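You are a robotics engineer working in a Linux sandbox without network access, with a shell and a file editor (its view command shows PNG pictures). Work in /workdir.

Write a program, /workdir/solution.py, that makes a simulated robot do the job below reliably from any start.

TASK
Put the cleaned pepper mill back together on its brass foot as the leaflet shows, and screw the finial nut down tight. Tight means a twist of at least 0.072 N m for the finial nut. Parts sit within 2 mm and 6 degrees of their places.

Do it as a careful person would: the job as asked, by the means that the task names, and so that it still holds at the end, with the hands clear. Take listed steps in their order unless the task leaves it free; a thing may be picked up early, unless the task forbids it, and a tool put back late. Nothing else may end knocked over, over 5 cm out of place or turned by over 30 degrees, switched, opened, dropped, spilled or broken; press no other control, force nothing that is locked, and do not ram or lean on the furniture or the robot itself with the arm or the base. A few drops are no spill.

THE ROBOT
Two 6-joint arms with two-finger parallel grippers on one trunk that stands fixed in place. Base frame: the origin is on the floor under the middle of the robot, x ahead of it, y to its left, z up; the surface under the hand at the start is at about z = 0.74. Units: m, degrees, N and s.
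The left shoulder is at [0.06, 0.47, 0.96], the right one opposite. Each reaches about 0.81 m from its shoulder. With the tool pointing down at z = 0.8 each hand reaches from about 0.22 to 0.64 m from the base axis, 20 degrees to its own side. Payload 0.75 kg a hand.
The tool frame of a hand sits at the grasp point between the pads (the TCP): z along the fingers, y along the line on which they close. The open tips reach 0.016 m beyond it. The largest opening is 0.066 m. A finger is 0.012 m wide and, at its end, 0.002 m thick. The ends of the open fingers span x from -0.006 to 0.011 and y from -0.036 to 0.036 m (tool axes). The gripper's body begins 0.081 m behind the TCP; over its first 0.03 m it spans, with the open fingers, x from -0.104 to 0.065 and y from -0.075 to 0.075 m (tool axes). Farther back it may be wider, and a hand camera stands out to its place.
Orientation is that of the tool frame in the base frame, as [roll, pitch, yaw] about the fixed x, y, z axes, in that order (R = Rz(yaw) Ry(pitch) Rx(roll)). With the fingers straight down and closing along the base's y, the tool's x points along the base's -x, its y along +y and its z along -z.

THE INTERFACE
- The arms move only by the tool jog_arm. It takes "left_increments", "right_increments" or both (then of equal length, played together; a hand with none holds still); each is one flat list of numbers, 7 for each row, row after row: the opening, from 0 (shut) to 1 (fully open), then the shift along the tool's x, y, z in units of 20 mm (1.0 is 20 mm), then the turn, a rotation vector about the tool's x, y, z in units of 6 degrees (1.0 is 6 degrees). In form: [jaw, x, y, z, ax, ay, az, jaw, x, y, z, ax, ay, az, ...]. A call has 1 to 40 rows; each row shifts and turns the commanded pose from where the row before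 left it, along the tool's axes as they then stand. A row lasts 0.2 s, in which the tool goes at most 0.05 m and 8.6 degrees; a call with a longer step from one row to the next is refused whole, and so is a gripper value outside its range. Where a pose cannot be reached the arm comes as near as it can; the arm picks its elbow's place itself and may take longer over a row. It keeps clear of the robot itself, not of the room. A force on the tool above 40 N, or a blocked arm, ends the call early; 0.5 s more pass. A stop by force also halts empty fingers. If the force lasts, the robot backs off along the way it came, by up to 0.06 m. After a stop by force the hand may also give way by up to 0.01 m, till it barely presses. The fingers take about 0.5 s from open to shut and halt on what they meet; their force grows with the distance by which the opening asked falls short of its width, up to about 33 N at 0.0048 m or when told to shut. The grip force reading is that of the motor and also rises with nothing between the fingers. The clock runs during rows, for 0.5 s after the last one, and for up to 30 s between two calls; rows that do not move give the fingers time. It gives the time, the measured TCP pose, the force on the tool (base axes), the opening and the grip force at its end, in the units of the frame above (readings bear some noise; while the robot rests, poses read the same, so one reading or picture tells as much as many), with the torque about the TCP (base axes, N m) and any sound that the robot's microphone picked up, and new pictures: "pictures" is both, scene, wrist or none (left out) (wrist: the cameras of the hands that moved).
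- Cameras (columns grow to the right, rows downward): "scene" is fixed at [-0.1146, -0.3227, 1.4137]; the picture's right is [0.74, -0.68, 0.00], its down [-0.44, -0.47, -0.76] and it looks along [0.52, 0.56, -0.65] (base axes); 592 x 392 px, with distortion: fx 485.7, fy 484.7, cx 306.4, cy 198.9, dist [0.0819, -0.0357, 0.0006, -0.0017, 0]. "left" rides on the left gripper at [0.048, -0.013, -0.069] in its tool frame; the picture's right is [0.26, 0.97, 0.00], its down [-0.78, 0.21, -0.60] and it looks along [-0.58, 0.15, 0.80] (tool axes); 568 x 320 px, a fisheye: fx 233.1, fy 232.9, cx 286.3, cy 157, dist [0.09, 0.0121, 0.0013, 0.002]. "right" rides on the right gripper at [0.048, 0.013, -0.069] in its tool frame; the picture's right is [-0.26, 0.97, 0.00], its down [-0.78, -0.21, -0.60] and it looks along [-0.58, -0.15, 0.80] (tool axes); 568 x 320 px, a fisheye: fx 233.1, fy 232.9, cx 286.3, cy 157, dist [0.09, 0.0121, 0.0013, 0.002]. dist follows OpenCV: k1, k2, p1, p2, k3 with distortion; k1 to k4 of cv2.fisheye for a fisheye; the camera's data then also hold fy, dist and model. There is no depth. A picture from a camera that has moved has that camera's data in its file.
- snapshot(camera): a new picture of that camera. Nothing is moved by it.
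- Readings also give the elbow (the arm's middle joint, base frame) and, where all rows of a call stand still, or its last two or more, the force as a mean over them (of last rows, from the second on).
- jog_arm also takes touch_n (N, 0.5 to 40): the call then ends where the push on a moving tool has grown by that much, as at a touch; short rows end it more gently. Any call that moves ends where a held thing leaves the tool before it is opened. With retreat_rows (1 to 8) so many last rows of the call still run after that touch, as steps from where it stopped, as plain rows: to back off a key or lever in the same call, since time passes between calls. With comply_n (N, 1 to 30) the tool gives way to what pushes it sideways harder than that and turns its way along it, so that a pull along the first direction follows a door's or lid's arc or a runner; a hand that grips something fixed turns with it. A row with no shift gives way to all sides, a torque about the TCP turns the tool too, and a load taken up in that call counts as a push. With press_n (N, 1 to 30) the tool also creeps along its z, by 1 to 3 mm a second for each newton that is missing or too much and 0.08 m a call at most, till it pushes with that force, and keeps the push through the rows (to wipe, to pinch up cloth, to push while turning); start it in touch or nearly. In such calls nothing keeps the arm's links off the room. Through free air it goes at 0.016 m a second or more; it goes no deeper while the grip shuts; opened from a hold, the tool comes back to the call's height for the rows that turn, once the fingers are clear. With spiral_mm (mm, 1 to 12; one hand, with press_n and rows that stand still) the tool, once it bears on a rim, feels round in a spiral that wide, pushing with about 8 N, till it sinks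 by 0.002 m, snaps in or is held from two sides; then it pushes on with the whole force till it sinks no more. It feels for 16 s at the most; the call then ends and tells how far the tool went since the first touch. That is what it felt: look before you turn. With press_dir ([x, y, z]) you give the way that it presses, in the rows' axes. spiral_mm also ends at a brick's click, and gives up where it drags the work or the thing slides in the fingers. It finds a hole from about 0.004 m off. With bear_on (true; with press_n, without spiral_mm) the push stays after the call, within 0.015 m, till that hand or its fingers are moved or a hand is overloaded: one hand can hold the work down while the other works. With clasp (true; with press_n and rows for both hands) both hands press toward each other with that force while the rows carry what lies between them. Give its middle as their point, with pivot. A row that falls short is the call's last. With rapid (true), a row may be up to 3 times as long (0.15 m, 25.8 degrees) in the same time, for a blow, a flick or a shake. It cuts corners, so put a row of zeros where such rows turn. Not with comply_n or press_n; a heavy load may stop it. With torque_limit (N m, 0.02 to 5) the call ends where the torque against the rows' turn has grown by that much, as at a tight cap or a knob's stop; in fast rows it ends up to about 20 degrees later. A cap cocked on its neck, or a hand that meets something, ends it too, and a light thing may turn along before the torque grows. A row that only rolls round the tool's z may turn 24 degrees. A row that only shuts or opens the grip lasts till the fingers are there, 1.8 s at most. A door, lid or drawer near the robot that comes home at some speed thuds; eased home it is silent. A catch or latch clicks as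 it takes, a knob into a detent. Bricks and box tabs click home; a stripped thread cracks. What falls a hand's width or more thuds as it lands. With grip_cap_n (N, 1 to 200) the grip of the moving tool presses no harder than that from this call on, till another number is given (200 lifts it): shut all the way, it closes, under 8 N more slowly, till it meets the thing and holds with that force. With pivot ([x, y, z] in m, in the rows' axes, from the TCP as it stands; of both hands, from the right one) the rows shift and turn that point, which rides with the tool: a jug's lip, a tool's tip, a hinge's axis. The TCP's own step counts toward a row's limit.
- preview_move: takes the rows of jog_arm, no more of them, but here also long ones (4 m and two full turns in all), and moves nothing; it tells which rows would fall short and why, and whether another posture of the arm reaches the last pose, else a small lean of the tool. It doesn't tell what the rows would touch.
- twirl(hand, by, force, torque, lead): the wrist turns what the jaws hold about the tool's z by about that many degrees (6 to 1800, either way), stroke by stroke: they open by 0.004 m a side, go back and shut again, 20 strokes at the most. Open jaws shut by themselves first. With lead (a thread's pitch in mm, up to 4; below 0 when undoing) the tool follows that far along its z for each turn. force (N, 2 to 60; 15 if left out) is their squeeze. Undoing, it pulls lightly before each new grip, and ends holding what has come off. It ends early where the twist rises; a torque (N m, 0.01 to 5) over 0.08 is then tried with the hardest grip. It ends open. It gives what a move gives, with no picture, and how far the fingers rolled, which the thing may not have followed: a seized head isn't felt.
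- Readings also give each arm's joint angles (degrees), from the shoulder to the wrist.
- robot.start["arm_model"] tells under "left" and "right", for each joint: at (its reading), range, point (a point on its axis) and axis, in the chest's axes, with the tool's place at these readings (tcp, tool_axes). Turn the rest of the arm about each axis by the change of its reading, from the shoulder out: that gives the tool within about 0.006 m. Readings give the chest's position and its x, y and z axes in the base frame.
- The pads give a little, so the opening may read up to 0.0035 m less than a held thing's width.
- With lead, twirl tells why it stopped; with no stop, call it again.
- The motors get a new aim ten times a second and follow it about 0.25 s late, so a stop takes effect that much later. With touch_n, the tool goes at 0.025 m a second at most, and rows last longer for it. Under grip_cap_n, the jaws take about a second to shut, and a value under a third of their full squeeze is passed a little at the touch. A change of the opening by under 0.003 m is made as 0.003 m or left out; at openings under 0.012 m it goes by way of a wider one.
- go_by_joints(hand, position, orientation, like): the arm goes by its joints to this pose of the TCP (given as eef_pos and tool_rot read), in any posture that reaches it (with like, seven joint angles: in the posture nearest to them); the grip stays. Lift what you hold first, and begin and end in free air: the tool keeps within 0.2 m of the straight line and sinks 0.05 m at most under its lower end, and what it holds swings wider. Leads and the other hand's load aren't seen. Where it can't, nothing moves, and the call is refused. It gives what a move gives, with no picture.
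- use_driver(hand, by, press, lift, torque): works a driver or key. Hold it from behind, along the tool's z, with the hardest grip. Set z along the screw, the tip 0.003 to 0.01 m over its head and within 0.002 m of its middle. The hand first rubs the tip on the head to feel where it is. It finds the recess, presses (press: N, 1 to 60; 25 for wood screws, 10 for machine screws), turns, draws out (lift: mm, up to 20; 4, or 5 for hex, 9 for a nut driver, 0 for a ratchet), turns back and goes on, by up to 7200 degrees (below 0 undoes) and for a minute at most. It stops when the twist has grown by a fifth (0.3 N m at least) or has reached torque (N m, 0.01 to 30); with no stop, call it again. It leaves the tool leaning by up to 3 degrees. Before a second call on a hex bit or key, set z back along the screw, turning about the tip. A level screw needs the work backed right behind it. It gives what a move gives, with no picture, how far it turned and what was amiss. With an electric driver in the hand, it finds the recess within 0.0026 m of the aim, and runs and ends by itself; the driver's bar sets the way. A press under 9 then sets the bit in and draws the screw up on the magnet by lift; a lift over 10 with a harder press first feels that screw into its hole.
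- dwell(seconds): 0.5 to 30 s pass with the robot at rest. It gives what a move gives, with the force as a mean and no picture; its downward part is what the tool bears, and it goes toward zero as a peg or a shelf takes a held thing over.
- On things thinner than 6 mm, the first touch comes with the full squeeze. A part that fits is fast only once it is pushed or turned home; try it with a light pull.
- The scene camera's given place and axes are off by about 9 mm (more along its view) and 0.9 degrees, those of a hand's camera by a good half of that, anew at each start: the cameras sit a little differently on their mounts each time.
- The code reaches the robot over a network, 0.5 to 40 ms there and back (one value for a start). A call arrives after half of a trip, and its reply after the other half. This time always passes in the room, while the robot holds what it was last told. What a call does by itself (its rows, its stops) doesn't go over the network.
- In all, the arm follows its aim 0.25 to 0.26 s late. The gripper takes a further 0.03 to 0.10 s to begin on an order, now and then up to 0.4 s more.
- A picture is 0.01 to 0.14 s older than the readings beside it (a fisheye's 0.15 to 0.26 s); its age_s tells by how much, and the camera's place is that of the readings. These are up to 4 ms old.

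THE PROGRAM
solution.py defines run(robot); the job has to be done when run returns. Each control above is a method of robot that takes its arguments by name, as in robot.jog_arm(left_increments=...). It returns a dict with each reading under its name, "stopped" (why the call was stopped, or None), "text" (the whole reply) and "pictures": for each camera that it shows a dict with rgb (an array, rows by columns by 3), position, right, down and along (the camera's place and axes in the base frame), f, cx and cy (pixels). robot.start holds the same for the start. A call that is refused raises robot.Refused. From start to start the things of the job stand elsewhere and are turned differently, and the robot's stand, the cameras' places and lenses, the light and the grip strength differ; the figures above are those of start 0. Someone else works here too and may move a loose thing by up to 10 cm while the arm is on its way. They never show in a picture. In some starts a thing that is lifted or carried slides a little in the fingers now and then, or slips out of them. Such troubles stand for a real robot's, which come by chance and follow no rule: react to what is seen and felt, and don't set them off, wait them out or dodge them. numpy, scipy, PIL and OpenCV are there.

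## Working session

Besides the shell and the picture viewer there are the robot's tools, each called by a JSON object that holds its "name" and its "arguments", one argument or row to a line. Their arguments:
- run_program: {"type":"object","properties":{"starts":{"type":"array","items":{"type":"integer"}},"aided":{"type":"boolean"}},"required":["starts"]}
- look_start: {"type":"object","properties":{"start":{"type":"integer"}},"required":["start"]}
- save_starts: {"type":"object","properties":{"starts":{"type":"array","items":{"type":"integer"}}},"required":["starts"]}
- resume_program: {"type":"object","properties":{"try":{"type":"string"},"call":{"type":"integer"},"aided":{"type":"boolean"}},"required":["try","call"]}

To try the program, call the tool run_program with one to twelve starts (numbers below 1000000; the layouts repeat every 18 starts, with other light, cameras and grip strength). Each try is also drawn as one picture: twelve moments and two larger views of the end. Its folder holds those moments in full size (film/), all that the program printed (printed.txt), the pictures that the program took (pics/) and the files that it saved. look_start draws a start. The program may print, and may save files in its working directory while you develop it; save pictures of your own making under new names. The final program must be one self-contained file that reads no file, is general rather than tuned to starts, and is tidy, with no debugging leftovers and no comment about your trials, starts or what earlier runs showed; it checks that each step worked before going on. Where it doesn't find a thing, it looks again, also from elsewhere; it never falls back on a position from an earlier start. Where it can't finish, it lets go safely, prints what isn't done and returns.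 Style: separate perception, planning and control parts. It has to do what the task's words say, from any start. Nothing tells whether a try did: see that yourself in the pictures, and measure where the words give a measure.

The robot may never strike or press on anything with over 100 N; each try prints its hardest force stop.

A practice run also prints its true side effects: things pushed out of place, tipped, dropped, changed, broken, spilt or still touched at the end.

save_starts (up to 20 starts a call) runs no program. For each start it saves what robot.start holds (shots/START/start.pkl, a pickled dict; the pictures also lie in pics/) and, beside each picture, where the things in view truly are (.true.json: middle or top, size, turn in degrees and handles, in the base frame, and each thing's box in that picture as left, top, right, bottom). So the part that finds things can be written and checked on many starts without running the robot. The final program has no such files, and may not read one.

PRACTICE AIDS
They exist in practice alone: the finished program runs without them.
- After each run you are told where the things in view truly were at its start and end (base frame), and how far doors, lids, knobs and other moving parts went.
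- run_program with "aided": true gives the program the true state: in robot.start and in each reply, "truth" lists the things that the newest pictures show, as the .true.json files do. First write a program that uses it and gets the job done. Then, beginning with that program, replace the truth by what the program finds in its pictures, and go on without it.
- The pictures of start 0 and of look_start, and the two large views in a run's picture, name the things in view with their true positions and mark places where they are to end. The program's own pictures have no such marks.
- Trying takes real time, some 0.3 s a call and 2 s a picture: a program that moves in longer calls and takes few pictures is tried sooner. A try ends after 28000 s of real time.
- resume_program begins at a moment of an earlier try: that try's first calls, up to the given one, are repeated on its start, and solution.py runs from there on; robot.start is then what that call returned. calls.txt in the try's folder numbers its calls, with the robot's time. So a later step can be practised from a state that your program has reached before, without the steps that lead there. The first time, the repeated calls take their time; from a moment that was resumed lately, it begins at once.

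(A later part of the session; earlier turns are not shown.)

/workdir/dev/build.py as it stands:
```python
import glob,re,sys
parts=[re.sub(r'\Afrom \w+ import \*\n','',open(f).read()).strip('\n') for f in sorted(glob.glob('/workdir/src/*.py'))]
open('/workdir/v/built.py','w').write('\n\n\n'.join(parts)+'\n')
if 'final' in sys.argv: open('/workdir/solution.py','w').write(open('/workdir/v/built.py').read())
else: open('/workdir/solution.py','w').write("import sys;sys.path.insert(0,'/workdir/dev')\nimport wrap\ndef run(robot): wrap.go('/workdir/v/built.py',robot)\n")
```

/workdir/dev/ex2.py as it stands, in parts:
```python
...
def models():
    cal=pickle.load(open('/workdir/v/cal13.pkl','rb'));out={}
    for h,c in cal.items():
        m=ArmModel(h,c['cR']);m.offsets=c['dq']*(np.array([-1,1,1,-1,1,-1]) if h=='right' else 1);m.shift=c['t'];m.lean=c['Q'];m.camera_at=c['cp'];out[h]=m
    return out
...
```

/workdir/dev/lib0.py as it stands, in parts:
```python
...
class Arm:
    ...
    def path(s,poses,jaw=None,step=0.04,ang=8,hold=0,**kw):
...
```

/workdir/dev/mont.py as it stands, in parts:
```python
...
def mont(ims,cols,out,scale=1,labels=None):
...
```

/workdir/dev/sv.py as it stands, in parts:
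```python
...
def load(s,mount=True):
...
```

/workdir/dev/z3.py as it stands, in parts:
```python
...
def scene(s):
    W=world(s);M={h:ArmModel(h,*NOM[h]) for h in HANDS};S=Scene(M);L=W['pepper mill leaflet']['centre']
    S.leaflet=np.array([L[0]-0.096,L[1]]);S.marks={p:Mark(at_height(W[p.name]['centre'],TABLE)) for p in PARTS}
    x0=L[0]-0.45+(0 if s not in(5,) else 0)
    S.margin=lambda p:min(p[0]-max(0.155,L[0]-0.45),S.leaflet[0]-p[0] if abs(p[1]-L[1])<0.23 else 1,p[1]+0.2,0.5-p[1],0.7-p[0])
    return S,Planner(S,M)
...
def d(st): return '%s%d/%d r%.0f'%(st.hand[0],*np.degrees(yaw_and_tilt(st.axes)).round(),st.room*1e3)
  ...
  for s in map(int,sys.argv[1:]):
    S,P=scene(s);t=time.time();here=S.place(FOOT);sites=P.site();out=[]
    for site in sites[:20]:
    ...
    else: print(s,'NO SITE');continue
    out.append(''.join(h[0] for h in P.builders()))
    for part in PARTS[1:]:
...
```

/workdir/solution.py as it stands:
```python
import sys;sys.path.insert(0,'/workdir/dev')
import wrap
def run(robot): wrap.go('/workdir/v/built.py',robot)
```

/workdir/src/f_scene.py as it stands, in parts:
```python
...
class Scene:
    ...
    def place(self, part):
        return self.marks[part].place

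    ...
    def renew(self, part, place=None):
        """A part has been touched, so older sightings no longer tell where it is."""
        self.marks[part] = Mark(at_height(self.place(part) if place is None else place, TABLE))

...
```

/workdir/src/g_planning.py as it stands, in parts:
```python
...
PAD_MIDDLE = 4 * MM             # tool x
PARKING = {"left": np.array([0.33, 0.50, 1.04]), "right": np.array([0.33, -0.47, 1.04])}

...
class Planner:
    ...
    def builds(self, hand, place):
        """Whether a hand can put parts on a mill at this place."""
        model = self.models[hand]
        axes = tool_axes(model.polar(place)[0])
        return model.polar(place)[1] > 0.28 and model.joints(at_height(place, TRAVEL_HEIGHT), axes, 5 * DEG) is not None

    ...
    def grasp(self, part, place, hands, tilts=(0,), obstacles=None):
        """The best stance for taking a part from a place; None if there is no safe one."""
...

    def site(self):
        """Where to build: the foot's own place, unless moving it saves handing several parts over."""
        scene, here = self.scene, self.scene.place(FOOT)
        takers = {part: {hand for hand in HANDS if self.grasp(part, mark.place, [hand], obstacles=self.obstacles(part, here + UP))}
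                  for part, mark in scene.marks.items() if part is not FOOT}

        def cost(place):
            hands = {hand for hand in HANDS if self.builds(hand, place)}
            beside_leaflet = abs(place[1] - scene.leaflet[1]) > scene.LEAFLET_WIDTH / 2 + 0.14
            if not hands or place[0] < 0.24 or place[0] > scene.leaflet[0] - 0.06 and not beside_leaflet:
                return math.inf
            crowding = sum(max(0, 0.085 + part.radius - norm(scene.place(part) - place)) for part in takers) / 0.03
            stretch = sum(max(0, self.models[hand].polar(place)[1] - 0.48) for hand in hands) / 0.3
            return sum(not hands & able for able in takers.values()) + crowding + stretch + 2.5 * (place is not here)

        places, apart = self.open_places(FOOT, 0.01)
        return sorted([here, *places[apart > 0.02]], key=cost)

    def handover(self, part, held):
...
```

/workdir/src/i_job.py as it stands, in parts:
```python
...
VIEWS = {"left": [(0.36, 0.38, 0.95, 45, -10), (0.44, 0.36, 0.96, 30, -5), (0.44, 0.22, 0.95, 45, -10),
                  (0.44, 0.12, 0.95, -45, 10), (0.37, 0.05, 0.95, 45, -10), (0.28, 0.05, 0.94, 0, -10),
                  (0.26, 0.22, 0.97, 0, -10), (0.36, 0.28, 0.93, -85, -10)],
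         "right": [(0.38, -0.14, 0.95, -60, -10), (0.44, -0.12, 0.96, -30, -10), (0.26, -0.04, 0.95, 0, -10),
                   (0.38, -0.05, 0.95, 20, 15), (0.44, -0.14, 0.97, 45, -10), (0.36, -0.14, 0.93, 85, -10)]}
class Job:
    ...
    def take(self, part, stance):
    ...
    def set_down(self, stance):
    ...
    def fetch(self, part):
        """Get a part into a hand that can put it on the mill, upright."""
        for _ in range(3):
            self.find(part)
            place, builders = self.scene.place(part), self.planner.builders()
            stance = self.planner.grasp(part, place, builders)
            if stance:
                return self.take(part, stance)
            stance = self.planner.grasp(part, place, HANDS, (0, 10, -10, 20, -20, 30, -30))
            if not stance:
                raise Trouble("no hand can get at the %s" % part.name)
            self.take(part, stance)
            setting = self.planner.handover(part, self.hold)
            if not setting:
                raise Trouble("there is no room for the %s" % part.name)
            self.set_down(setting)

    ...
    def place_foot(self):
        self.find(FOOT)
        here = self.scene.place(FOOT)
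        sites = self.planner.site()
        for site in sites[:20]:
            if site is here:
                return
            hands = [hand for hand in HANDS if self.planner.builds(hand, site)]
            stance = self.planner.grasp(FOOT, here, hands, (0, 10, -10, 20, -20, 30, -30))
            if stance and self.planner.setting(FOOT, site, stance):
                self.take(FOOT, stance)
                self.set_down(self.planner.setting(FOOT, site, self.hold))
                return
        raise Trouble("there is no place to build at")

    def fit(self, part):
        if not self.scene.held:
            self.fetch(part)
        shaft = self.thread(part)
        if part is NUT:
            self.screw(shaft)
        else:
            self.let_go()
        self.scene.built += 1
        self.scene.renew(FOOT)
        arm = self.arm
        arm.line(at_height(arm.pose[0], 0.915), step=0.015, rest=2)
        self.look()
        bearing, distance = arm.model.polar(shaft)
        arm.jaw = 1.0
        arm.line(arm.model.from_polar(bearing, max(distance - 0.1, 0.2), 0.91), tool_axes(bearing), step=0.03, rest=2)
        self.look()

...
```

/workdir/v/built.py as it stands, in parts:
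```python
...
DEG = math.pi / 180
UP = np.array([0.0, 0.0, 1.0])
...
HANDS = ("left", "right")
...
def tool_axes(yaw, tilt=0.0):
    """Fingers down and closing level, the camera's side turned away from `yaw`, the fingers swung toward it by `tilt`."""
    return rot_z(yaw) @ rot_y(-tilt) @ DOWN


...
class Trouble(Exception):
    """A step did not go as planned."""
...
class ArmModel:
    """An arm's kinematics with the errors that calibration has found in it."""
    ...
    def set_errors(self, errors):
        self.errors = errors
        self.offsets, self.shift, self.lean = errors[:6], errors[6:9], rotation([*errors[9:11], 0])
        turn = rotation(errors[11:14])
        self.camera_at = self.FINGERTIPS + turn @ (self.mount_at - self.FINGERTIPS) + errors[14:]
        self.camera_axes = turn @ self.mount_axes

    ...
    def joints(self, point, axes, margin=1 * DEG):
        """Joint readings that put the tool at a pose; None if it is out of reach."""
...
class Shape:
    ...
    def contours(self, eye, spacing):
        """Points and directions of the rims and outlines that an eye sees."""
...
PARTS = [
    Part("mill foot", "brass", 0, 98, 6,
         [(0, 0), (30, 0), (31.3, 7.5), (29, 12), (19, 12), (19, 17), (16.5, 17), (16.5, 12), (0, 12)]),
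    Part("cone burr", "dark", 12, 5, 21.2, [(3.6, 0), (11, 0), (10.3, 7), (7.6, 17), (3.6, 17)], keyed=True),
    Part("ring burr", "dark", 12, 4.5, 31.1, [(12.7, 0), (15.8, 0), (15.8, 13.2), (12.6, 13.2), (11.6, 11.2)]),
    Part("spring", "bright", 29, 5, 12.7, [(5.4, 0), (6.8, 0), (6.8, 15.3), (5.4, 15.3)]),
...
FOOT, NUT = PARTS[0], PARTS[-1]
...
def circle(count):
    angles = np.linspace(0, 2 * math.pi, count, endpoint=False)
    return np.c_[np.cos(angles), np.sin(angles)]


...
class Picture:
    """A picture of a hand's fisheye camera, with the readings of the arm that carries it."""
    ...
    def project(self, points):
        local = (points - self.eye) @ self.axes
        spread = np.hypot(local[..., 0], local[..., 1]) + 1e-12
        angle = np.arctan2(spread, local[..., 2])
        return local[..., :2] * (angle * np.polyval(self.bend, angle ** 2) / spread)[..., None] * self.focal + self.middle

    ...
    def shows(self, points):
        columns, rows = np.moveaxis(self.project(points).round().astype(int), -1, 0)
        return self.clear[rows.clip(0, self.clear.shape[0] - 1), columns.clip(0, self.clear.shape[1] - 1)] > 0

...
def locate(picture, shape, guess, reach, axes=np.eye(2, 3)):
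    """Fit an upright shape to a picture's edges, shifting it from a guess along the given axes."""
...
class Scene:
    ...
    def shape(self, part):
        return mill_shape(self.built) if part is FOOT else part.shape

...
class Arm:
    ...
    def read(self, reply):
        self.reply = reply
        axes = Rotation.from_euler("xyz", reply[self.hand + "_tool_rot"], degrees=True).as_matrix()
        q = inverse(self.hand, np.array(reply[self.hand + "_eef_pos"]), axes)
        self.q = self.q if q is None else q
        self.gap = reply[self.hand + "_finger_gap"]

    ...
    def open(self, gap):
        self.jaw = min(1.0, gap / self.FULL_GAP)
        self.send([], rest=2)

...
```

```bash
cd /workdir; python - <<'E'
s=open('src/i_job.py').read()
a=s.index("        here = self.scene.place(FOOT)\n        sites");b=s.index("    def fit(self")
s=s[:a]+'''        move = self.planner.foot_move()
        if move:
            stance, site = move
            self.take(FOOT, stance)
            self.set_down(self.planner.setting(FOOT, site, self.hold))

'''+s[b:]
s=s.replace("HANDS, (0, 10, -10, 20, -20, 30, -30))","HANDS, TILTS)")
open('src/i_job.py','w').write(s)
s=open('src/g_planning.py').read()
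s=s.replace('''PARKING =''','''TILTS = (0, 10, -10, 20, -20, 30, -30)      # degrees by which a hand may lean to reach a part
PARKING =''')
s=s.replace('''    def site(self):
        """Where to build: the foot's own place, unless moving it saves handing several parts over."""''','''    def foot_move(self):
        """A stance for taking the foot and the place to build at; None if the foot's own place serves best."""''')
s=s.replace('''        return sorted([here, *places[apart > 0.02]], key=cost)
''','''        stances = [self.grasp(FOOT, here, [hand], TILTS) for hand in HANDS]
        stances = sorted(filter(None, stances), key=lambda stance: -stance.merit)
        for site in sorted([here, *places[apart > 0.02]], key=cost):
            if cost(site) == math.inf:
                break
            if site is here:
                return None
            for stance in stances:
                setting = self.builds(stance.hand, site) and self.setting(FOOT, site, stance)
                if setting and setting.room > 0.012:
                    return stance, site
        raise Trouble("there is no place to build at")
''')
open('src/g_planning.py','w').write(s)
s=open('dev/z3.py').read()
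a=s.index("sites=P.site()");b=s.index("    out.append(''.join")
s=s[:a]+"mv=P.foot_move();out=[]\n    if mv: out.append('foot %s %s->%s'%(d(mv[0]),here[:2],mv[1][:2]));S.renew(FOOT,mv[1])\n"+s[b:]
open('dev/z3.py','w').write(s)
E
python dev/z3.py 5 10; python dev/build.py; git add -A >/dev/null; git commit -qm "first whole program" ; python - <<'E'
import sys;sys.path[:0]=['/workdir/dev']
from z3 import *
S,P=scene(0)
for h in HANDS:
    for *p,y,t in VIEWS[h]: print(h,p,P.models[h].joints(np.array(p),tool_axes(y*DEG,t*DEG),5*DEG))
E
```

```text
5 1s foot r41/30 r50 [ 0.56 -0.04]->[ 0.34 -0.01] lr l-65/0 r18 l-18/0 r18 l-66/0 r10 l-28/0 r26 l-51/0 r23 r-69/0 r13 l-31/0 r25 l-55/0 r13 l-39/0 r32 l-26/0 r26
10 1s foot l-67/10 r50 [ 0.29 -0.09]->[0.29 0.21] l l19/0 r20 l-58/0 r21 l-61/0 r50 l-36/0 r22 l-53/0 r24 [brass band r41/0 r33 -> ('r63/0 r31', array([ 0.29, -0.02]))] [short barrel r28/20 r22 -> ('r64/20 r23', array([ 0.29, -0.  ]))] l-70/0 r16 l-13/0 r50 [finial nut l-48/10 r50 -> ('l-48/10 r34', array([0.39, 0.1 ]))]
left [0.36, 0.38, 0.95] [ 0.2  -0.02  1.98  0.15  1.28  0.93]
left [0.44, 0.36, 0.96] [0.25 0.21 1.64 0.06 1.35 0.76]
left [0.44, 0.22, 0.95] [0.51 0.4  1.4  0.17 1.4  1.26]
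left [0.44, 0.12, 0.95] [ 0.74  0.46  1.29  0.01  1.21 -0.05]
left [0.37, 0.05, 0.95] [0.87 0.6  1.06 0.17 1.47 1.64]
left [0.28, 0.05, 0.94] [1.03 0.5  1.26 0.15 1.47 1.  ]
left [0.26, 0.22, 0.97] [ 0.82 -0.01  1.89  0.13  1.38  0.78]
left [0.36, 0.28, 0.93] [ 0.64  0.15  1.84 -0.14  1.27 -0.8 ]
right [0.38, -0.14, 0.95] [-0.73  0.36  1.46 -0.18  1.29 -1.73]
right [0.44, -0.12, 0.96] [-0.68  0.65  0.95 -0.16  1.61 -1.21]
right [0.26, -0.04, 0.95] [-1.07  0.49  1.25 -0.15  1.49 -1.05]
right [0.38, -0.05, 0.95] [-0.98  0.48  1.28  0.17  1.17 -0.68]
right [0.44, -0.14, 0.97] [-0.72  0.7   0.82  0.01  1.79  0.07]
right [0.36, -0.14, 0.93] [-0.88  0.45  1.38  0.1   1.45  0.59]bash: git: command not found
bash: git: command not found
```

{"name": "run_program", "arguments": {
  "starts": [0,11,13,14],
  "aided": true
}}

```text
start 0: the program crashed; ended at 151 s after 90 calls; force stops 0; side effects: none; picture: runs/020_start0/film.png
truly, at the start (base frame, m): mill foot middle [0.406, 0.215, 0.807], turned 147.0 degrees; cone burr middle [0.49, 0.203, 0.749], turned 158.0 degrees; ring burr middle [0.307, 0.099, 0.747], turned 117.0 degrees; spring middle [0.526, 0.352, 0.748], turned -53.0 degrees; shaft guide middle [0.301, 0.209, 0.744], turned 18.0 degrees; tall barrel middle [0.31, 0.408, 0.764], turned -67.0 degrees; brass band middle [0.3, -0.099, 0.746], turned -149.0 degrees; short barrel middle [0.448, 0.016, 0.754], turned -85.0 degrees; drive plate middle [0.532, 0.047, 0.746], turned 134.0 degrees; mill head middle [0.452, 0.33, 0.756], turned -45.0 degrees; finial nut middle [0.528, 0.132, 0.75], turned -85.0 degrees; pepper mill leaflet middle [0.675, 0.217, 0.873], turned -91.0 degrees
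truly, at the end (base frame, m): mill foot middle [0.406, 0.215, 0.807], turned 147.0 degrees; cone burr middle [0.49, 0.203, 0.749], turned 158.0 degrees; ring burr middle [0.307, 0.099, 0.747], turned 117.0 degrees; spring middle [0.526, 0.352, 0.748], turned -53.0 degrees; shaft guide middle [0.301, 0.209, 0.744], turned 18.0 degrees; tall barrel middle [0.31, 0.408, 0.764], turned -67.0 degrees; brass band middle [0.3, -0.099, 0.746], turned -149.0 degrees; short barrel middle [0.448, 0.016, 0.754], turned -85.0 degrees; drive plate middle [0.532, 0.047, 0.746], turned 134.0 degrees; mill head middle [0.452, 0.33, 0.756], turned -45.0 degrees; finial nut middle [0.528, 0.132, 0.75], turned -85.0 degrees; pepper mill leaflet middle [0.675, 0.217, 0.873], turned -91.0 degrees; blue napkin middle [0.4, -0.411, 0.759], its own corners [[0.316, -0.414, 0.75], [0.394, -0.519, 0.742], [0.442, -0.312, 0.76], [0.369, -0.293, 0.743]], 21% lying open
58 take cone burr left yaw -47 tilt 0 room 18 at [49. 20.]
Trying again, since the cone burr is not where it was
78 take cone burr left yaw -47 tilt 0 room 18 at [49. 20.]
Trying again, since the cone burr is not where it was
93 take cone burr left yaw -47 tilt 0 room 18 at [49. 20.]
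Trying again, since the cone burr is not where it was
108 take cone burr left yaw -47 tilt 0 room 18 at [49. 20.]
Trying again, since the cone burr is not where it was
122 take cone burr left yaw -47 tilt 0 room 18 at [49. 20.]
Trying again, since the cone burr is not where it was
140 take cone burr left yaw -47 tilt 0 room 18 at [49. 20.]
Trying again, since the cone burr is not where it was
Traceback (most recent call last):
  File "solution.py", line 3, in run
    def run(robot): wrap.go('/workdir/v/built.py',robot)
                    ~~~~~~~^^^^^^^^^^^^^^^^^^^^^^^^^^^^^
  File "/workdir/dev/wrap.py", line 43, in go
    try: (main or (lambda G,r:G['run'](r)))(G,robot)
         ~~~~~~~~~~~~~~~~~~~~~~~~~~~~~~~~~~^^^^^^^^^
  File "/workdir/dev/wrap.py", line 43, in <lambda>
    try: (main or (lambda G,r:G['run'](r)))(G,robot)
                              ~~~~~~~~^^^
  File "prog.py", line 1405, in run
    Job(robot).run()
    ~~~~~~~~~~~~~~^^
  File "prog.py", line 1129, in run
    self.insist(self.fit, part)
    ~~~~~~~~~~~^^^^^^^^^^^^^^^^
  File "prog.py", line 1139, in insist
    raise Trouble("%s failed %d times" % (step.__name__, self.TRIES))
prog.Trouble: fit failed 6 times

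start 11: the program crashed; ended at 924 s after 652 calls; force stops 0; side effects: none; picture: runs/020_start11/film.png
truly, at the start (base frame, m): mill foot middle [0.292, 0.012, 0.807], turned -49.0 degrees; cone burr middle [0.236, 0.173, 0.749], turned 69.0 degrees; ring burr middle [0.276, 0.095, 0.747], turned -86.0 degrees; spring middle [0.418, 0.132, 0.748], turned -10.0 degrees; shaft guide middle [0.337, 0.162, 0.744], turned -101.0 degrees; tall barrel middle [0.251, 0.323, 0.764], turned 82.0 degrees; brass band middle [0.297, -0.148, 0.746], turned 12.0 degrees; short barrel middle [0.395, -0.065, 0.754], turned 131.0 degrees; drive plate middle [0.222, 0.247, 0.746], turned 171.0 degrees; mill head middle [0.339, 0.285, 0.756], turned 63.0 degrees; finial nut middle [0.433, 0.31, 0.75], turned 32.0 degrees; pepper mill leaflet middle [0.574, 0.14, 0.873], turned -90.0 degrees; blue napkin middle [0.3, -0.411, 0.759], its own corners [[0.216, -0.414, 0.75], [0.294, -0.519, 0.742], [0.342, -0.312, 0.76], [0.269, -0.293, 0.743]], 21% lying open
truly, at the end (base frame, m): mill foot middle [0.297, 0.024, 0.807], turned -86.0 degrees; tall barrel middle [0.297, 0.023, 0.776], turned -16.0 degrees; brass band middle [0.297, 0.023, 0.8], turned -30.0 degrees; short barrel middle [0.297, 0.022, 0.815], turned 89.0 degrees; mill head middle [0.297, 0.023, 0.847], turned -13.0 degrees; finial nut middle [0.296, 0.024, 0.874], turned -40.0 degrees; blue napkin middle [0.3, -0.411, 0.759], its own corners [[0.216, -0.414, 0.75], [0.294, -0.519, 0.742], [0.342, -0.312, 0.76], [0.269, -0.293, 0.743]], 21% lying open; pepper mill leaflet middle [0.574, 0.14, 0.873], turned -90.0 degrees; folded orange t-shirt middle [0.262, 0.815, 0.771], turned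 -89.0 degrees; folded orange t-shirt middle [0.265, 0.819, 0.75], turned -91.0 degrees
.1   0.  124. ]
stroke 2 twist -0.090 force [0.82, -2.93, 9.01] [ -0.2   0.5 123.5]
stroke 2 twist -0.120 force [0.17, -2.36, 9.25] [ -0.2  -0.1 123.1]
nut at [  0.2  -0.1 125.8] 0.704974533979787
stroke 3 twist -0.170 force [-0.17, -0.38, 9.78] [  0.3  -0.1 127.7]
stroke 3 twist -0.160 force [0.55, -3.09, 10.23] [  0.7   0.7 127.2]
stroke 3 twist -0.160 force [0.1, -0.59, 8.48] [  0.7  -0.  126.7]
nut at [  0.7   0.  125.1] 0.707491099219194
stroke 4 twist -0.190 force [0.88, -2.6, 10.56] [  1.   -0.6 127.3]
stroke 4 twist -0.150 force [0.73, -1.81, 9.75] [  1.1   0.3 126.8]
stroke 4 twist -0.160 force [1.51, -3.81, 10.51] [  1.4  -0.9 126. ]
nut at [  1.2   0.  124.4] 0.6866135016454307
stroke 5 twist -0.150 force [4.77, -9.39, 18.3] [ -0.2   2.  117.5]
stroke 5 twist -0.160 force [3.8, -9.19, 18.16] [ -0.9   2.4 117.4]
stroke 5 twist -0.170 force [0.65, -4.44, 17.93] [ -3.8   1.4 117. ]
stroke 5 twist -0.240 force [-2.63, 1.87, 20.07] [ -4.1   6.3 116.4]
stroke 5 twist -0.140 force [-2.3, 5.1, 18.89] [  0.8   8.6 116.7]
stroke 5 twist -0.190 force [1.83, 0.18, 21.88] [  4.4  10.1 116.4]
nut at [  0.5  -2.5 123.7] 0.17678653388782972
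Trying again, since the fingers have missed the finial nut
Trying again, since the finial nut is not to be seen
Trying again, since the finial nut is not to be seen
Trying again, since the finial nut is not to be seen
Trying again, since the finial nut is not to be seen
Trying again, since the finial nut is not to be seen
Traceback (most recent call last):
  File "solution.py", line 3, in run
    def run(robot): wrap.go('/workdir/v/built.py',robot)
                    ~~~~~~~^^^^^^^^^^^^^^^^^^^^^^^^^^^^^
  File "/workdir/dev/wrap.py", line 43, in go
    try: (main or (lambda G,r:G['run'](r)))(G,robot)
         ~~~~~~~~~~~~~~~~~~~~~~~~~~~~~~~~~~^^^^^^^^^
  File "/workdir/dev/wrap.py", line 43, in <lambda>
    try: (main or (lambda G,r:G['run'](r)))(G,robot)
                              ~~~~~~~~^^^
  File "prog.py", line 1405, in run
    Job(robot).run()
    ~~~~~~~~~~~~~~^^
  File "prog.py", line 1129, in run
    self.insist(self.fit, part)
    ~~~~~~~~~~~^^^^^^^^^^^^^^^^
  File "prog.py", line 1139, in insist
    raise Trouble("%s failed %d times" % (step.__name__, self.TRIES))
prog.Trouble: fit failed 6 times

start 13: the program crashed; ended at 201 s after 121 calls; force stops 0; side effects: none; picture: runs/020_start13/film.png
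truly, at the start (base frame, m): mill foot middle [0.444, 0.077, 0.807], turned -33.0 degrees; cone burr middle [0.463, 0.162, 0.749], turned 61.0 degrees; ring burr middle [0.232, -0.036, 0.747], turned -77.0 degrees; spring middle [0.453, 0.373, 0.748], turned -167.0 degrees; shaft guide middle [0.305, 0.139, 0.744], turned 67.0 degrees; tall barrel middle [0.28, 0.233, 0.764], turned -15.0 degrees; brass band middle [0.382, 0.188, 0.746], turned 30.0 degrees; short barrel middle [0.455, -0.096, 0.754], turned 108.0 degrees; drive plate middle [0.519, -0.174, 0.746], turned -111.0 degrees; mill head middle [0.349, 0.406, 0.756], turned -34.0 degrees; finial nut middle [0.371, 0.046, 0.75], turned -2.0 degrees; pepper mill leaflet middle [0.62, 0.087, 0.873], turned -90.0 degrees; blue napkin middle [0.35, -0.461, 0.759], its own corners [[0.266, -0.464, 0.75], [0.344, -0.569, 0.742], [0.392, -0.362, 0.76], [0.319, -0.343, 0.743]], 21% lying open
truly, at the end (base frame, m): mill foot middle [0.24, 0.063, 0.807], turned -66.0 degrees; cone burr middle [0.463, 0.162, 0.749], turned 61.0 degrees; ring burr middle [0.232, -0.036, 0.747], turned -77.0 degrees; spring middle [0.453, 0.373, 0.748], turned -167.0 degrees; shaft guide middle [0.305, 0.139, 0.744], turned 67.0 degrees; tall barrel middle [0.28, 0.233, 0.764], turned -15.0 degrees; brass band middle [0.382, 0.188, 0.746], turned 30.0 degrees; short barrel middle [0.455, -0.096, 0.754], turned 108.0 degrees; drive plate middle [0.519, -0.174, 0.746], turned -111.0 degrees; mill head middle [0.349, 0.406, 0.756], turned -34.0 degrees; finial nut middle [0.371, 0.046, 0.75], turned -2.0 degrees; pepper mill leaflet middle [0.62, 0.087, 0.873], turned -90.0 degrees; blue napkin middle [0.35, -0.461, 0.759],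 its own corners [[0.266, -0.464, 0.75], [0.344, -0.569, 0.742], [0.392, -0.362, 0.76], [0.319, -0.343, 0.743]], 21% lying open
57 take mill foot left yaw -46 tilt 0 room 36 at [45.  7.]
73 set_down left yaw -66 tilt 0 room 26 at [24.  6.]
83 take cone burr left yaw -83 tilt 0 room 15 at [46. 16.]
Trying again, since the cone burr is not where it was
103 take cone burr left yaw -83 tilt 0 room 15 at [46. 16.]
Trying again, since the cone burr is not where it was
124 take cone burr left yaw -83 tilt 0 room 15 at [46. 16.]
Trying again, since the cone burr is not where it was
146 take cone burr left yaw -98 tilt -0 room 17 at [46. 16.]
Trying again, since the cone burr is not where it was
168 take cone burr left yaw -83 tilt 0 room 15 at [46. 16.]
Trying again, since the cone burr is not where it was
189 take cone burr left yaw -83 tilt 0 room 15 at [46. 16.]
Trying again, since the cone burr is not where it was
Traceback (most recent call last):
  File "solution.py", line 3, in run
    def run(robot): wrap.go('/workdir/v/built.py',robot)
                    ~~~~~~~^^^^^^^^^^^^^^^^^^^^^^^^^^^^^
  File "/workdir/dev/wrap.py", line 43, in go
    try: (main or (lambda G,r:G['run'](r)))(G,robot)
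         ~~~~~~~~~~~~~~~~~~~~~~~~~~~~~~~~~~^^^^^^^^^
  File "/workdir/dev/wrap.py", line 43, in <lambda>
    try: (main or (lambda G,r:G['run'](r)))(G,robot)
                              ~~~~~~~~^^^
  File "prog.py", line 1405, in run
    Job(robot).run()
    ~~~~~~~~~~~~~~^^
  File "prog.py", line 1129, in run
    self.insist(self.fit, part)
    ~~~~~~~~~~~^^^^^^^^^^^^^^^^
  File "prog.py", line 1139, in insist
    raise Trouble("%s failed %d times" % (step.__name__, self.TRIES))
prog.Trouble: fit failed 6 times

start 14: the program crashed; ended at 948 s after 690 calls; force stops 0; side effects: none; picture: runs/020_start14/film.png
truly, at the start (base frame, m): mill foot middle [0.469, 0.142, 0.807], turned 101.0 degrees; cone burr middle [0.405, 0.235, 0.749], turned -35.0 degrees; ring burr middle [0.456, 0.047, 0.747], turned 87.0 degrees; spring middle [0.401, -0.001, 0.748], turned 68.0 degrees; shaft guide middle [0.479, 0.233, 0.744], turned 116.0 degrees; tall barrel middle [0.388, 0.316, 0.764], turned 168.0 degrees; brass band middle [0.326, -0.037, 0.746], turned 115.0 degrees; short barrel middle [0.349, 0.148, 0.754], turned 96.0 degrees; drive plate middle [0.46, -0.068, 0.746], turned -9.0 degrees; mill head middle [0.497, 0.341, 0.756], turned -81.0 degrees; finial nut middle [0.456, 0.432, 0.75], turned -141.0 degrees; pepper mill leaflet middle [0.656, 0.103, 0.873], turned -90.0 degrees
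truly, at the end (base frame, m): mill foot middle [0.458, 0.156, 0.807], turned -137.0 degrees; tall barrel middle [0.458, 0.156, 0.776], turned -88.0 degrees; brass band middle [0.458, 0.157, 0.8], turned -106.0 degrees; short barrel middle [0.458, 0.157, 0.815], turned -136.0 degrees; mill head middle [0.458, 0.156, 0.847], turned -27.0 degrees; finial nut middle [0.458, 0.156, 0.873], turned -25.0 degrees; blue napkin middle [0.4, -0.411, 0.759], its own corners [[0.316, -0.414, 0.75], [0.394, -0.519, 0.742], [0.442, -0.312, 0.76], [0.369, -0.293, 0.743]], 21% lying open; pepper mill leaflet middle [0.656, 0.103, 0.873], turned -90.0 degrees
53457428
stroke 8 twist -0.290 force [3.97, -3.42, 18.17] [ -1.9   2.8 115.6]
stroke 8 twist -0.360 force [-2.69, 1.33, 17.63] [ -3.1   4.1 115.7]
stroke 8 twist -0.320 force [-1.75, 1.33, 19.38] [ -2.5   6.4 115.5]
stroke 8 twist -0.410 force [0.47, 1.39, 18.52] [  1.    9.9 115.7]
stroke 8 twist -0.320 force [-0.16, 1.5, 17.09] [  2.7   9.  115.9]
stroke 8 twist -0.350 force [0.5, 0.63, 17.63] [  3.    6.5 115.7]
nut at [  1.8   2.8 123. ] 0.3949577257887548
stroke 9 twist -0.400 force [4.57, -4.06, 22.65] [ -0.8   3.  115.6]
stroke 9 twist -0.440 force [0.9, -0.89, 22.11] [ -1.6   4.4 115.6]
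stroke 9 twist -0.390 force [-2.3, 1.5, 22.34] [ -1.2   5.6 115.5]
stroke 9 twist -0.370 force [-0.94, 1.68, 21.64] [  1.5   7.2 115.7]
stroke 9 twist -0.350 force [-3.02, 3.27, 19.95] [  3.1   6.9 115.6]
stroke 9 twist -0.360 force [1.48, -0.76, 21.49] [  1.3   5.  115.5]
nut at [ -1.2   2.6 123. ] 0.34920085423476643
stroke 10 twist -0.180 force [1.54, -5.19, 22.53] [ -8.7 -10.1 114.5]
  ! 749 go/fit/screw ['stopped in row 3 (left hand): the held thing left the tool; the commanded pose is now the measured one']
Trying again, since the left arm stopped: stopped in row 3 (left hand): the held thing left the tool; the commanded pose is now the measured one
Trying again, since the finial nut is not to be seen
Trying again, since the finial nut is not to be seen
Trying again, since the finial nut is not to be seen
Trying again, since the finial nut is not to be seen
Traceback (most recent call last):
  File "solution.py", line 3, in run
    def run(robot): wrap.go('/workdir/v/built.py',robot)
                    ~~~~~~~^^^^^^^^^^^^^^^^^^^^^^^^^^^^^
  File "/workdir/dev/wrap.py", line 43, in go
    try: (main or (lambda G,r:G['run'](r)))(G,robot)
         ~~~~~~~~~~~~~~~~~~~~~~~~~~~~~~~~~~^^^^^^^^^
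  File "/workdir/dev/wrap.py", line 43, in <lambda>
    try: (main or (lambda G,r:G['run'](r)))(G,robot)
                              ~~~~~~~~^^^
  File "prog.py", line 1405, in run
    Job(robot).run()
    ~~~~~~~~~~~~~~^^
  File "prog.py", line 1129, in run
    self.insist(self.fit, part)
    ~~~~~~~~~~~^^^^^^^^^^^^^^^^
  File "prog.py", line 1139, in insist
    raise Trouble("%s failed %d times" % (step.__name__, self.TRIES))
prog.Trouble: fit failed 6 times
```

```bash
cd /workdir; wc -l src/*.py v/built.py; cat > dev/lg.py <<'E'
import sys;sys.path[:0]=['/workdir/dev','/workdir/src']
from i_job import *
import pickle,mont,time,glob
np.set_printoptions(precision=2,suppress=True,linewidth=200)
BY={p.name:p for p in PARTS}
def log(run): return pickle.load(open(f'/workdir/runs/{run}/log.pkl','rb'))
def pic(r):
    m=ArmModel(r['h'],*r['model'][:2]);m.set_errors(r['model'][2]);d=dict(r['data']);d['rgb']=cv2.imdecode(d['rgb'],1)
    p=Picture(d,m,r['q'],r['gap']);p.r=r;return p
def pics(run,f=lambda r:True): return [pic(r) for r in log(run) if r['k']=='pic' and f(r)]
def crop(p,shape=None,place=None,centre=None,size=70,zoom=3,color=(0,0,255)):
    c=p.project(place+UP*shape.height/2 if centre is None else centre).round().astype(int)
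    im=cv2.copyMakeBorder(p.rgb[...,::-1],200,200,200,200,0);c=c.clip(-100,[660,410]);im=im[c[1]+200-size:c[1]+200+size,c[0]+200-size:c[0]+200+size]
    im=cv2.resize(im,None,fx=zoom,fy=zoom,interpolation=cv2.INTER_CUBIC)
    if shape:
        pts=shape.contours(p.eye-place,0.0025)[0]+place
        for u in (p.project(pts[p.shows(pts)])-c+size+0.5)*zoom-0.5: cv2.circle(im,tuple(u.round().astype(int)),1,color,-1)
    return im
E
cat > dev/a1.py <<'E'
from lg import *
ims=[];lab=[]
for run in ('020_start0','020_start13','020_start11','020_start14'):
    P=pics(run,lambda r:'take' in r['w'] and 'fit' in r['w'] and r['built']==1)[:3]
    for p in P:
        f=locate(p,PARTS[1].shape,p.r['marks']['cone burr'],0.004);ims.append(crop(p,PARTS[1].shape,f.place,size=50));lab.append('%.2f %.2f %s'%(f.strength,f.share,(f.place-p.r['marks']['cone burr'])*1e3))
mont.mont(ims,6,'v/a.png',1,lab)
E
python dev/a1.py; cat runs/020_start11/printed.txt | cut -c1-150 | head -48; cat runs/020_start14/printed.txt | cut -c1-150 | head -75
```

```text
   146 src/a_geometry.py
   100 src/b_parts.py
   172 src/c_pictures.py
    88 src/d_measure.py
    80 src/e_calibration.py
   103 src/f_scene.py
   242 src/g_planning.py
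   160 src/h_arm.py
   306 src/i_job.py
  1405 v/built.py
  2802 total
58 take cone burr left yaw 180 tilt 0 room 18 at [23. 17.]
80 thread cone burr
118 take ring burr left yaw -46 tilt 0 room 14 at [27.  9.]
133 thread ring burr
160 take spring left yaw -89 tilt 0 room 17 at [41. 13.]
178 thread spring
205 take shaft guide left yaw -49 tilt 0 room 39 at [33. 16.]
222 thread shaft guide
253 take tall barrel left yaw -23 tilt 0 room 21 at [25. 32.]
270 thread tall barrel
305 take brass band right yaw 54 tilt 0 room 38 at [ 30. -14.]
322 thread brass band
352 take short barrel right yaw 51 tilt 0 room 23 at [39. -6.]
363 thread short barrel
391 take drive plate left yaw -175 tilt -0 room 11 at [21. 25.]
419 thread drive plate
454 take mill head left yaw -34 tilt 0 room 28 at [34. 28.]
Trying again, since the mill head is not where it was
472 take mill head left yaw -44 tilt 0 room 28 at [28. 26.]
484 thread mill head
509 take finial nut left yaw 52 tilt 0 room 8 at [43. 31.]
524 thread finial nut
stroke 0 twist -0.100 force [1.37, -4.12, 9.34] [ -1.5   1.5 125.8]
stroke 0 twist -0.150 force [1.98, -6.68, 9.86] [ -0.1   1.2 125.5]
stroke 0 twist -0.130 force [-0.53, 0.61, 8.21] [ -0.6   0.2 124.7]
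nut at [ -0.8   0.7 127.3] 0.7689126787967772
stroke 1 twist -0.090 force [-2.15, 3.65, 8.9] [ -0.2   0.4 125.3]
stroke 1 twist -0.160 force [-1.75, 2.62, 9.13] [ -0.2   0.7 125. ]
stroke 1 twist -0.150 force [-0.48, 0.65, 9.42] [ -0.3   0.2 124.3]
nut at [ -0.1   0.4 126.6] 0.7295915317282211
stroke 2 twist -0.100 force [-0.48, 1.23, 9.22] [  0.1   0.  124. ]
stroke 2 twist -0.090 force [0.82, -2.93, 9.01] [ -0.2   0.5 123.5]
stroke 2 twist -0.120 force [0.17, -2.36, 9.25] [ -0.2  -0.1 123.1]
nut at [  0.2  -0.1 125.8] 0.704974533979787
stroke 3 twist -0.170 force [-0.17, -0.38, 9.78] [  0.3  -0.1 127.7]
stroke 3 twist -0.160 force [0.55, -3.09, 10.23] [  0.7   0.7 127.2]
stroke 3 twist -0.160 force [0.1, -0.59, 8.48] [  0.7  -0.  126.7]
nut at [  0.7   0.  125.1] 0.707491099219194
stroke 4 twist -0.190 force [0.88, -2.6, 10.56] [  1.   -0.6 127.3]
stroke 4 twist -0.150 force [0.73, -1.81, 9.75] [  1.1   0.3 126.8]
stroke 4 twist -0.160 force [1.51, -3.81, 10.51] [  1.4  -0.9 126. ]
nut at [  1.2   0.  124.4] 0.6866135016454307
stroke 5 twist -0.150 force [4.77, -9.39, 18.3] [ -0.2   2.  117.5]
stroke 5 twist -0.160 force [3.8, -9.19, 18.16] [ -0.9   2.4 117.4]
stroke 5 twist -0.170 force [0.65, -4.44, 17.93] [ -3.8   1.4 117. ]
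stroke 5 twist -0.240 force [-2.63, 1.87, 20.07] [ -4.1   6.3 116.4]
stroke 5 twist -0.140 force [-2.3, 5.1, 18.89] [  0.8   8.6 116.7]
stroke 5 twist -0.190 force [1.83, 0.18, 21.88] [  4.4  10.1 116.4]
56 take cone burr left yaw -94 tilt -0 room 20 at [40. 23.]
74 thread cone burr
102 take ring burr left yaw -62 tilt 0 room 19 at [46.  4.]
118 thread ring burr
141 take spring left yaw -54 tilt 0 room 22 at [40. -0.]
155 thread spring
180 take shaft guide left yaw -59 tilt 0 room 18 at [48. 23.]
194 thread shaft guide
220 take tall barrel left yaw -25 tilt 0 room 33 at [39. 31.]
232 thread tall barrel
260 take brass band left yaw -62 tilt 0 room 39 at [33. -4.]
275 thread brass band
306 take short barrel left yaw -48 tilt 0 room 24 at [35. 15.]
318 thread short barrel
346 take drive plate right yaw 45 tilt 0 room 26 at [46. -6.]
366 set_down right yaw 66 tilt 0 room 19 at [27.  0.]
378 take drive plate left yaw -51 tilt 0 room 21 at [27. -0.]
400 thread drive plate
429 take mill head left yaw 14 tilt 0 room 22 at [50. 34.]
447 thread mill head
474 take finial nut left yaw -5 tilt 0 room 50 at [45. 43.]
Trying again, since the fingers don't get down round the finial nut
492 take finial nut left yaw -5 tilt 0 room 50 at [45. 43.]
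502 thread finial nut
stroke 0 twist -0.150 force [-1.16, 0.7, 8.58] [ -1.2   0.2 125.2]
stroke 0 twist -0.160 force [2.7, -2.73, 9.22] [  0.1   1.7 124.4]
stroke 0 twist -0.170 force [0.18, -0.91, 8.14] [  1.3  -0.7 123.7]
nut at [ -0.   -0.5 127.3] 0.7891213270635781
stroke 1 twist -0.150 force [-0.43, -0.17, 10.57] [ -0.2   0.  131.4]
stroke 1 twist -0.150 force [-1.22, 0.91, 10.56] [  0.3   0.8 131.3]
stroke 1 twist -0.160 force [-0.88, 0.41, 10.77] [  0.9  -0.1 131.1]
nut at [ -0.4   0.1 126.6] 0.7629579801430806
stroke 2 twist -0.140 force [3.98, -3.76, 11.48] [  0.7   0.3 124.5]
stroke 2 twist -0.120 force [4.79, -4.28, 10.12] [  0.6   0.4 123.7]
stroke 2 twist -0.180 force [-4.8, 3.79, 8.46] [  0.2   0.4 123.3]
nut at [  0.4   0.  125.8] 0.7587967535896781
stroke 3 twist -0.170 force [3.89, -3.33, 12.32] [ -0.4   0.2 122.8]
stroke 3 twist -0.160 force [-1.59, 1.26, 9.6] [  0.1   1.  122.4]
stroke 3 twist -0.110 force [3.13, -2.99, 11.78] [  0.6   0.1 122.1]
nut at [ -0.6   0.7 125.1] 0.7778772174812102
stroke 4 twist -0.190 force [-4.31, 3.63, 9.25] [ -0.2  -0.6 129. ]
stroke 4 twist -0.120 force [-2.7, 2.21, 10.95] [  0.6   0.4 128.4]
stroke 4 twist -0.150 force [0.75, -0.51, 10.01] [  1.4  -0.8 128.1]
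nut at [  0.2  -0.4 124.4] 0.7657799401388422
stroke 5 twist -0.160 force [4.49, -3.67, 16.62] [ -0.2   2.2 116.1]
stroke 5 twist -0.170 force [5.38, -5.32, 15.1] [ -1.6   0.9 116. ]
stroke 5 twist -0.150 force [2.34, -3.69, 16.38] [ -4.3  -0.5 116.1]
stroke 5 twist -0.180 force [1.35, -3.84, 19.03] [ -7.1   0.1 116.1]
stroke 5 twist -0.230 force [-6.04, 4.2, 18.08] [ -5.8   3.1 116.2]
stroke 5 twist -0.180 force [0.45, -1.54, 20.8] [ -5.    3.7 116.2]
nut at [ -4.5   3.8 123.7] 0.7871929364019394
stroke 6 twist -0.170 force [-3.26, 2.21, 18.79] [ -1.4   0.6 116. ]
stroke 6 twist -0.210 force [4.38, -4.35, 20.28] [ -1.9   0.1 116.1]
stroke 6 twist -0.190 force [5.05, -5.15, 20.63] [ -2.1   0.2 115.9]
stroke 6 twist -0.190 force [2.74, -4.14, 20.7] [ -2.4   0.3 116. ]
stroke 6 twist -0.280 force [1.52, -2.61, 20.69] [ -2.2   0.2 115.9]
stroke 6 twist -0.270 force [4.82, -5.52, 22.1] [ -2.3  -0.  115.6]
nut at [ -3.1  -0.2 123. ] 0.8299700997435722
stroke 7 twist -0.340 force [5.99, -5.93, 25.32] [ -2.5  -0.1 115.6]
stroke 7 twist -0.410 force [1.66, -2.26, 24.61] [ -3.6   0.1 115.5]
stroke 7 twist -0.330 force [2.6, -3.31, 23.93] [ -3.3   1.5 115.8]
stroke 7 twist -0.390 force [-2.0, 0.74, 23.07] [ -2.1   2.3 115.8]
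stroke 7 twist -0.320 force [-0.66, 0.09, 22.55] [ -0.8   2.6 115.7]
stroke 7 twist -0.420 force [1.88, -2.09, 22.93] [ -0.6   1.5 115.7]
nut at [ -0.9   1.2 123. ] 0.8475840353457428
stroke 8 twist -0.290 force [3.97, -3.42, 18.17] [ -1.9   2.8 115.6]
stroke 8 twist -0.360 force [-2.69, 1.33, 17.63] [ -3.1   4.1 115.7]
stroke 8 twist -0.320 force [-1.75, 1.33, 19.38] [ -2.5   6.4 115.5]
stroke 8 twist -0.410 force [0.47, 1.39, 18.52] [  1.    9.9 115.7]
stroke 8 twist -0.320 force [-0.16, 1.5, 17.09] [  2.7   9.  115.9]
stroke 8 twist -0.350 force [0.5, 0.63, 17.63] [  3.    6.5 115.7]
nut at [  1.8   2.8 123. ] 0.3949577257887548
stroke 9 twist -0.400 force [4.57, -4.06, 22.65] [ -0.8   3.  115.6]
stroke 9 twist -0.440 force [0.9, -0.89, 22.11] [ -1.6   4.4 115.6]
stroke 9 twist -0.390 force [-2.3, 1.5, 22.34] [ -1.2   5.6 115.5]
```

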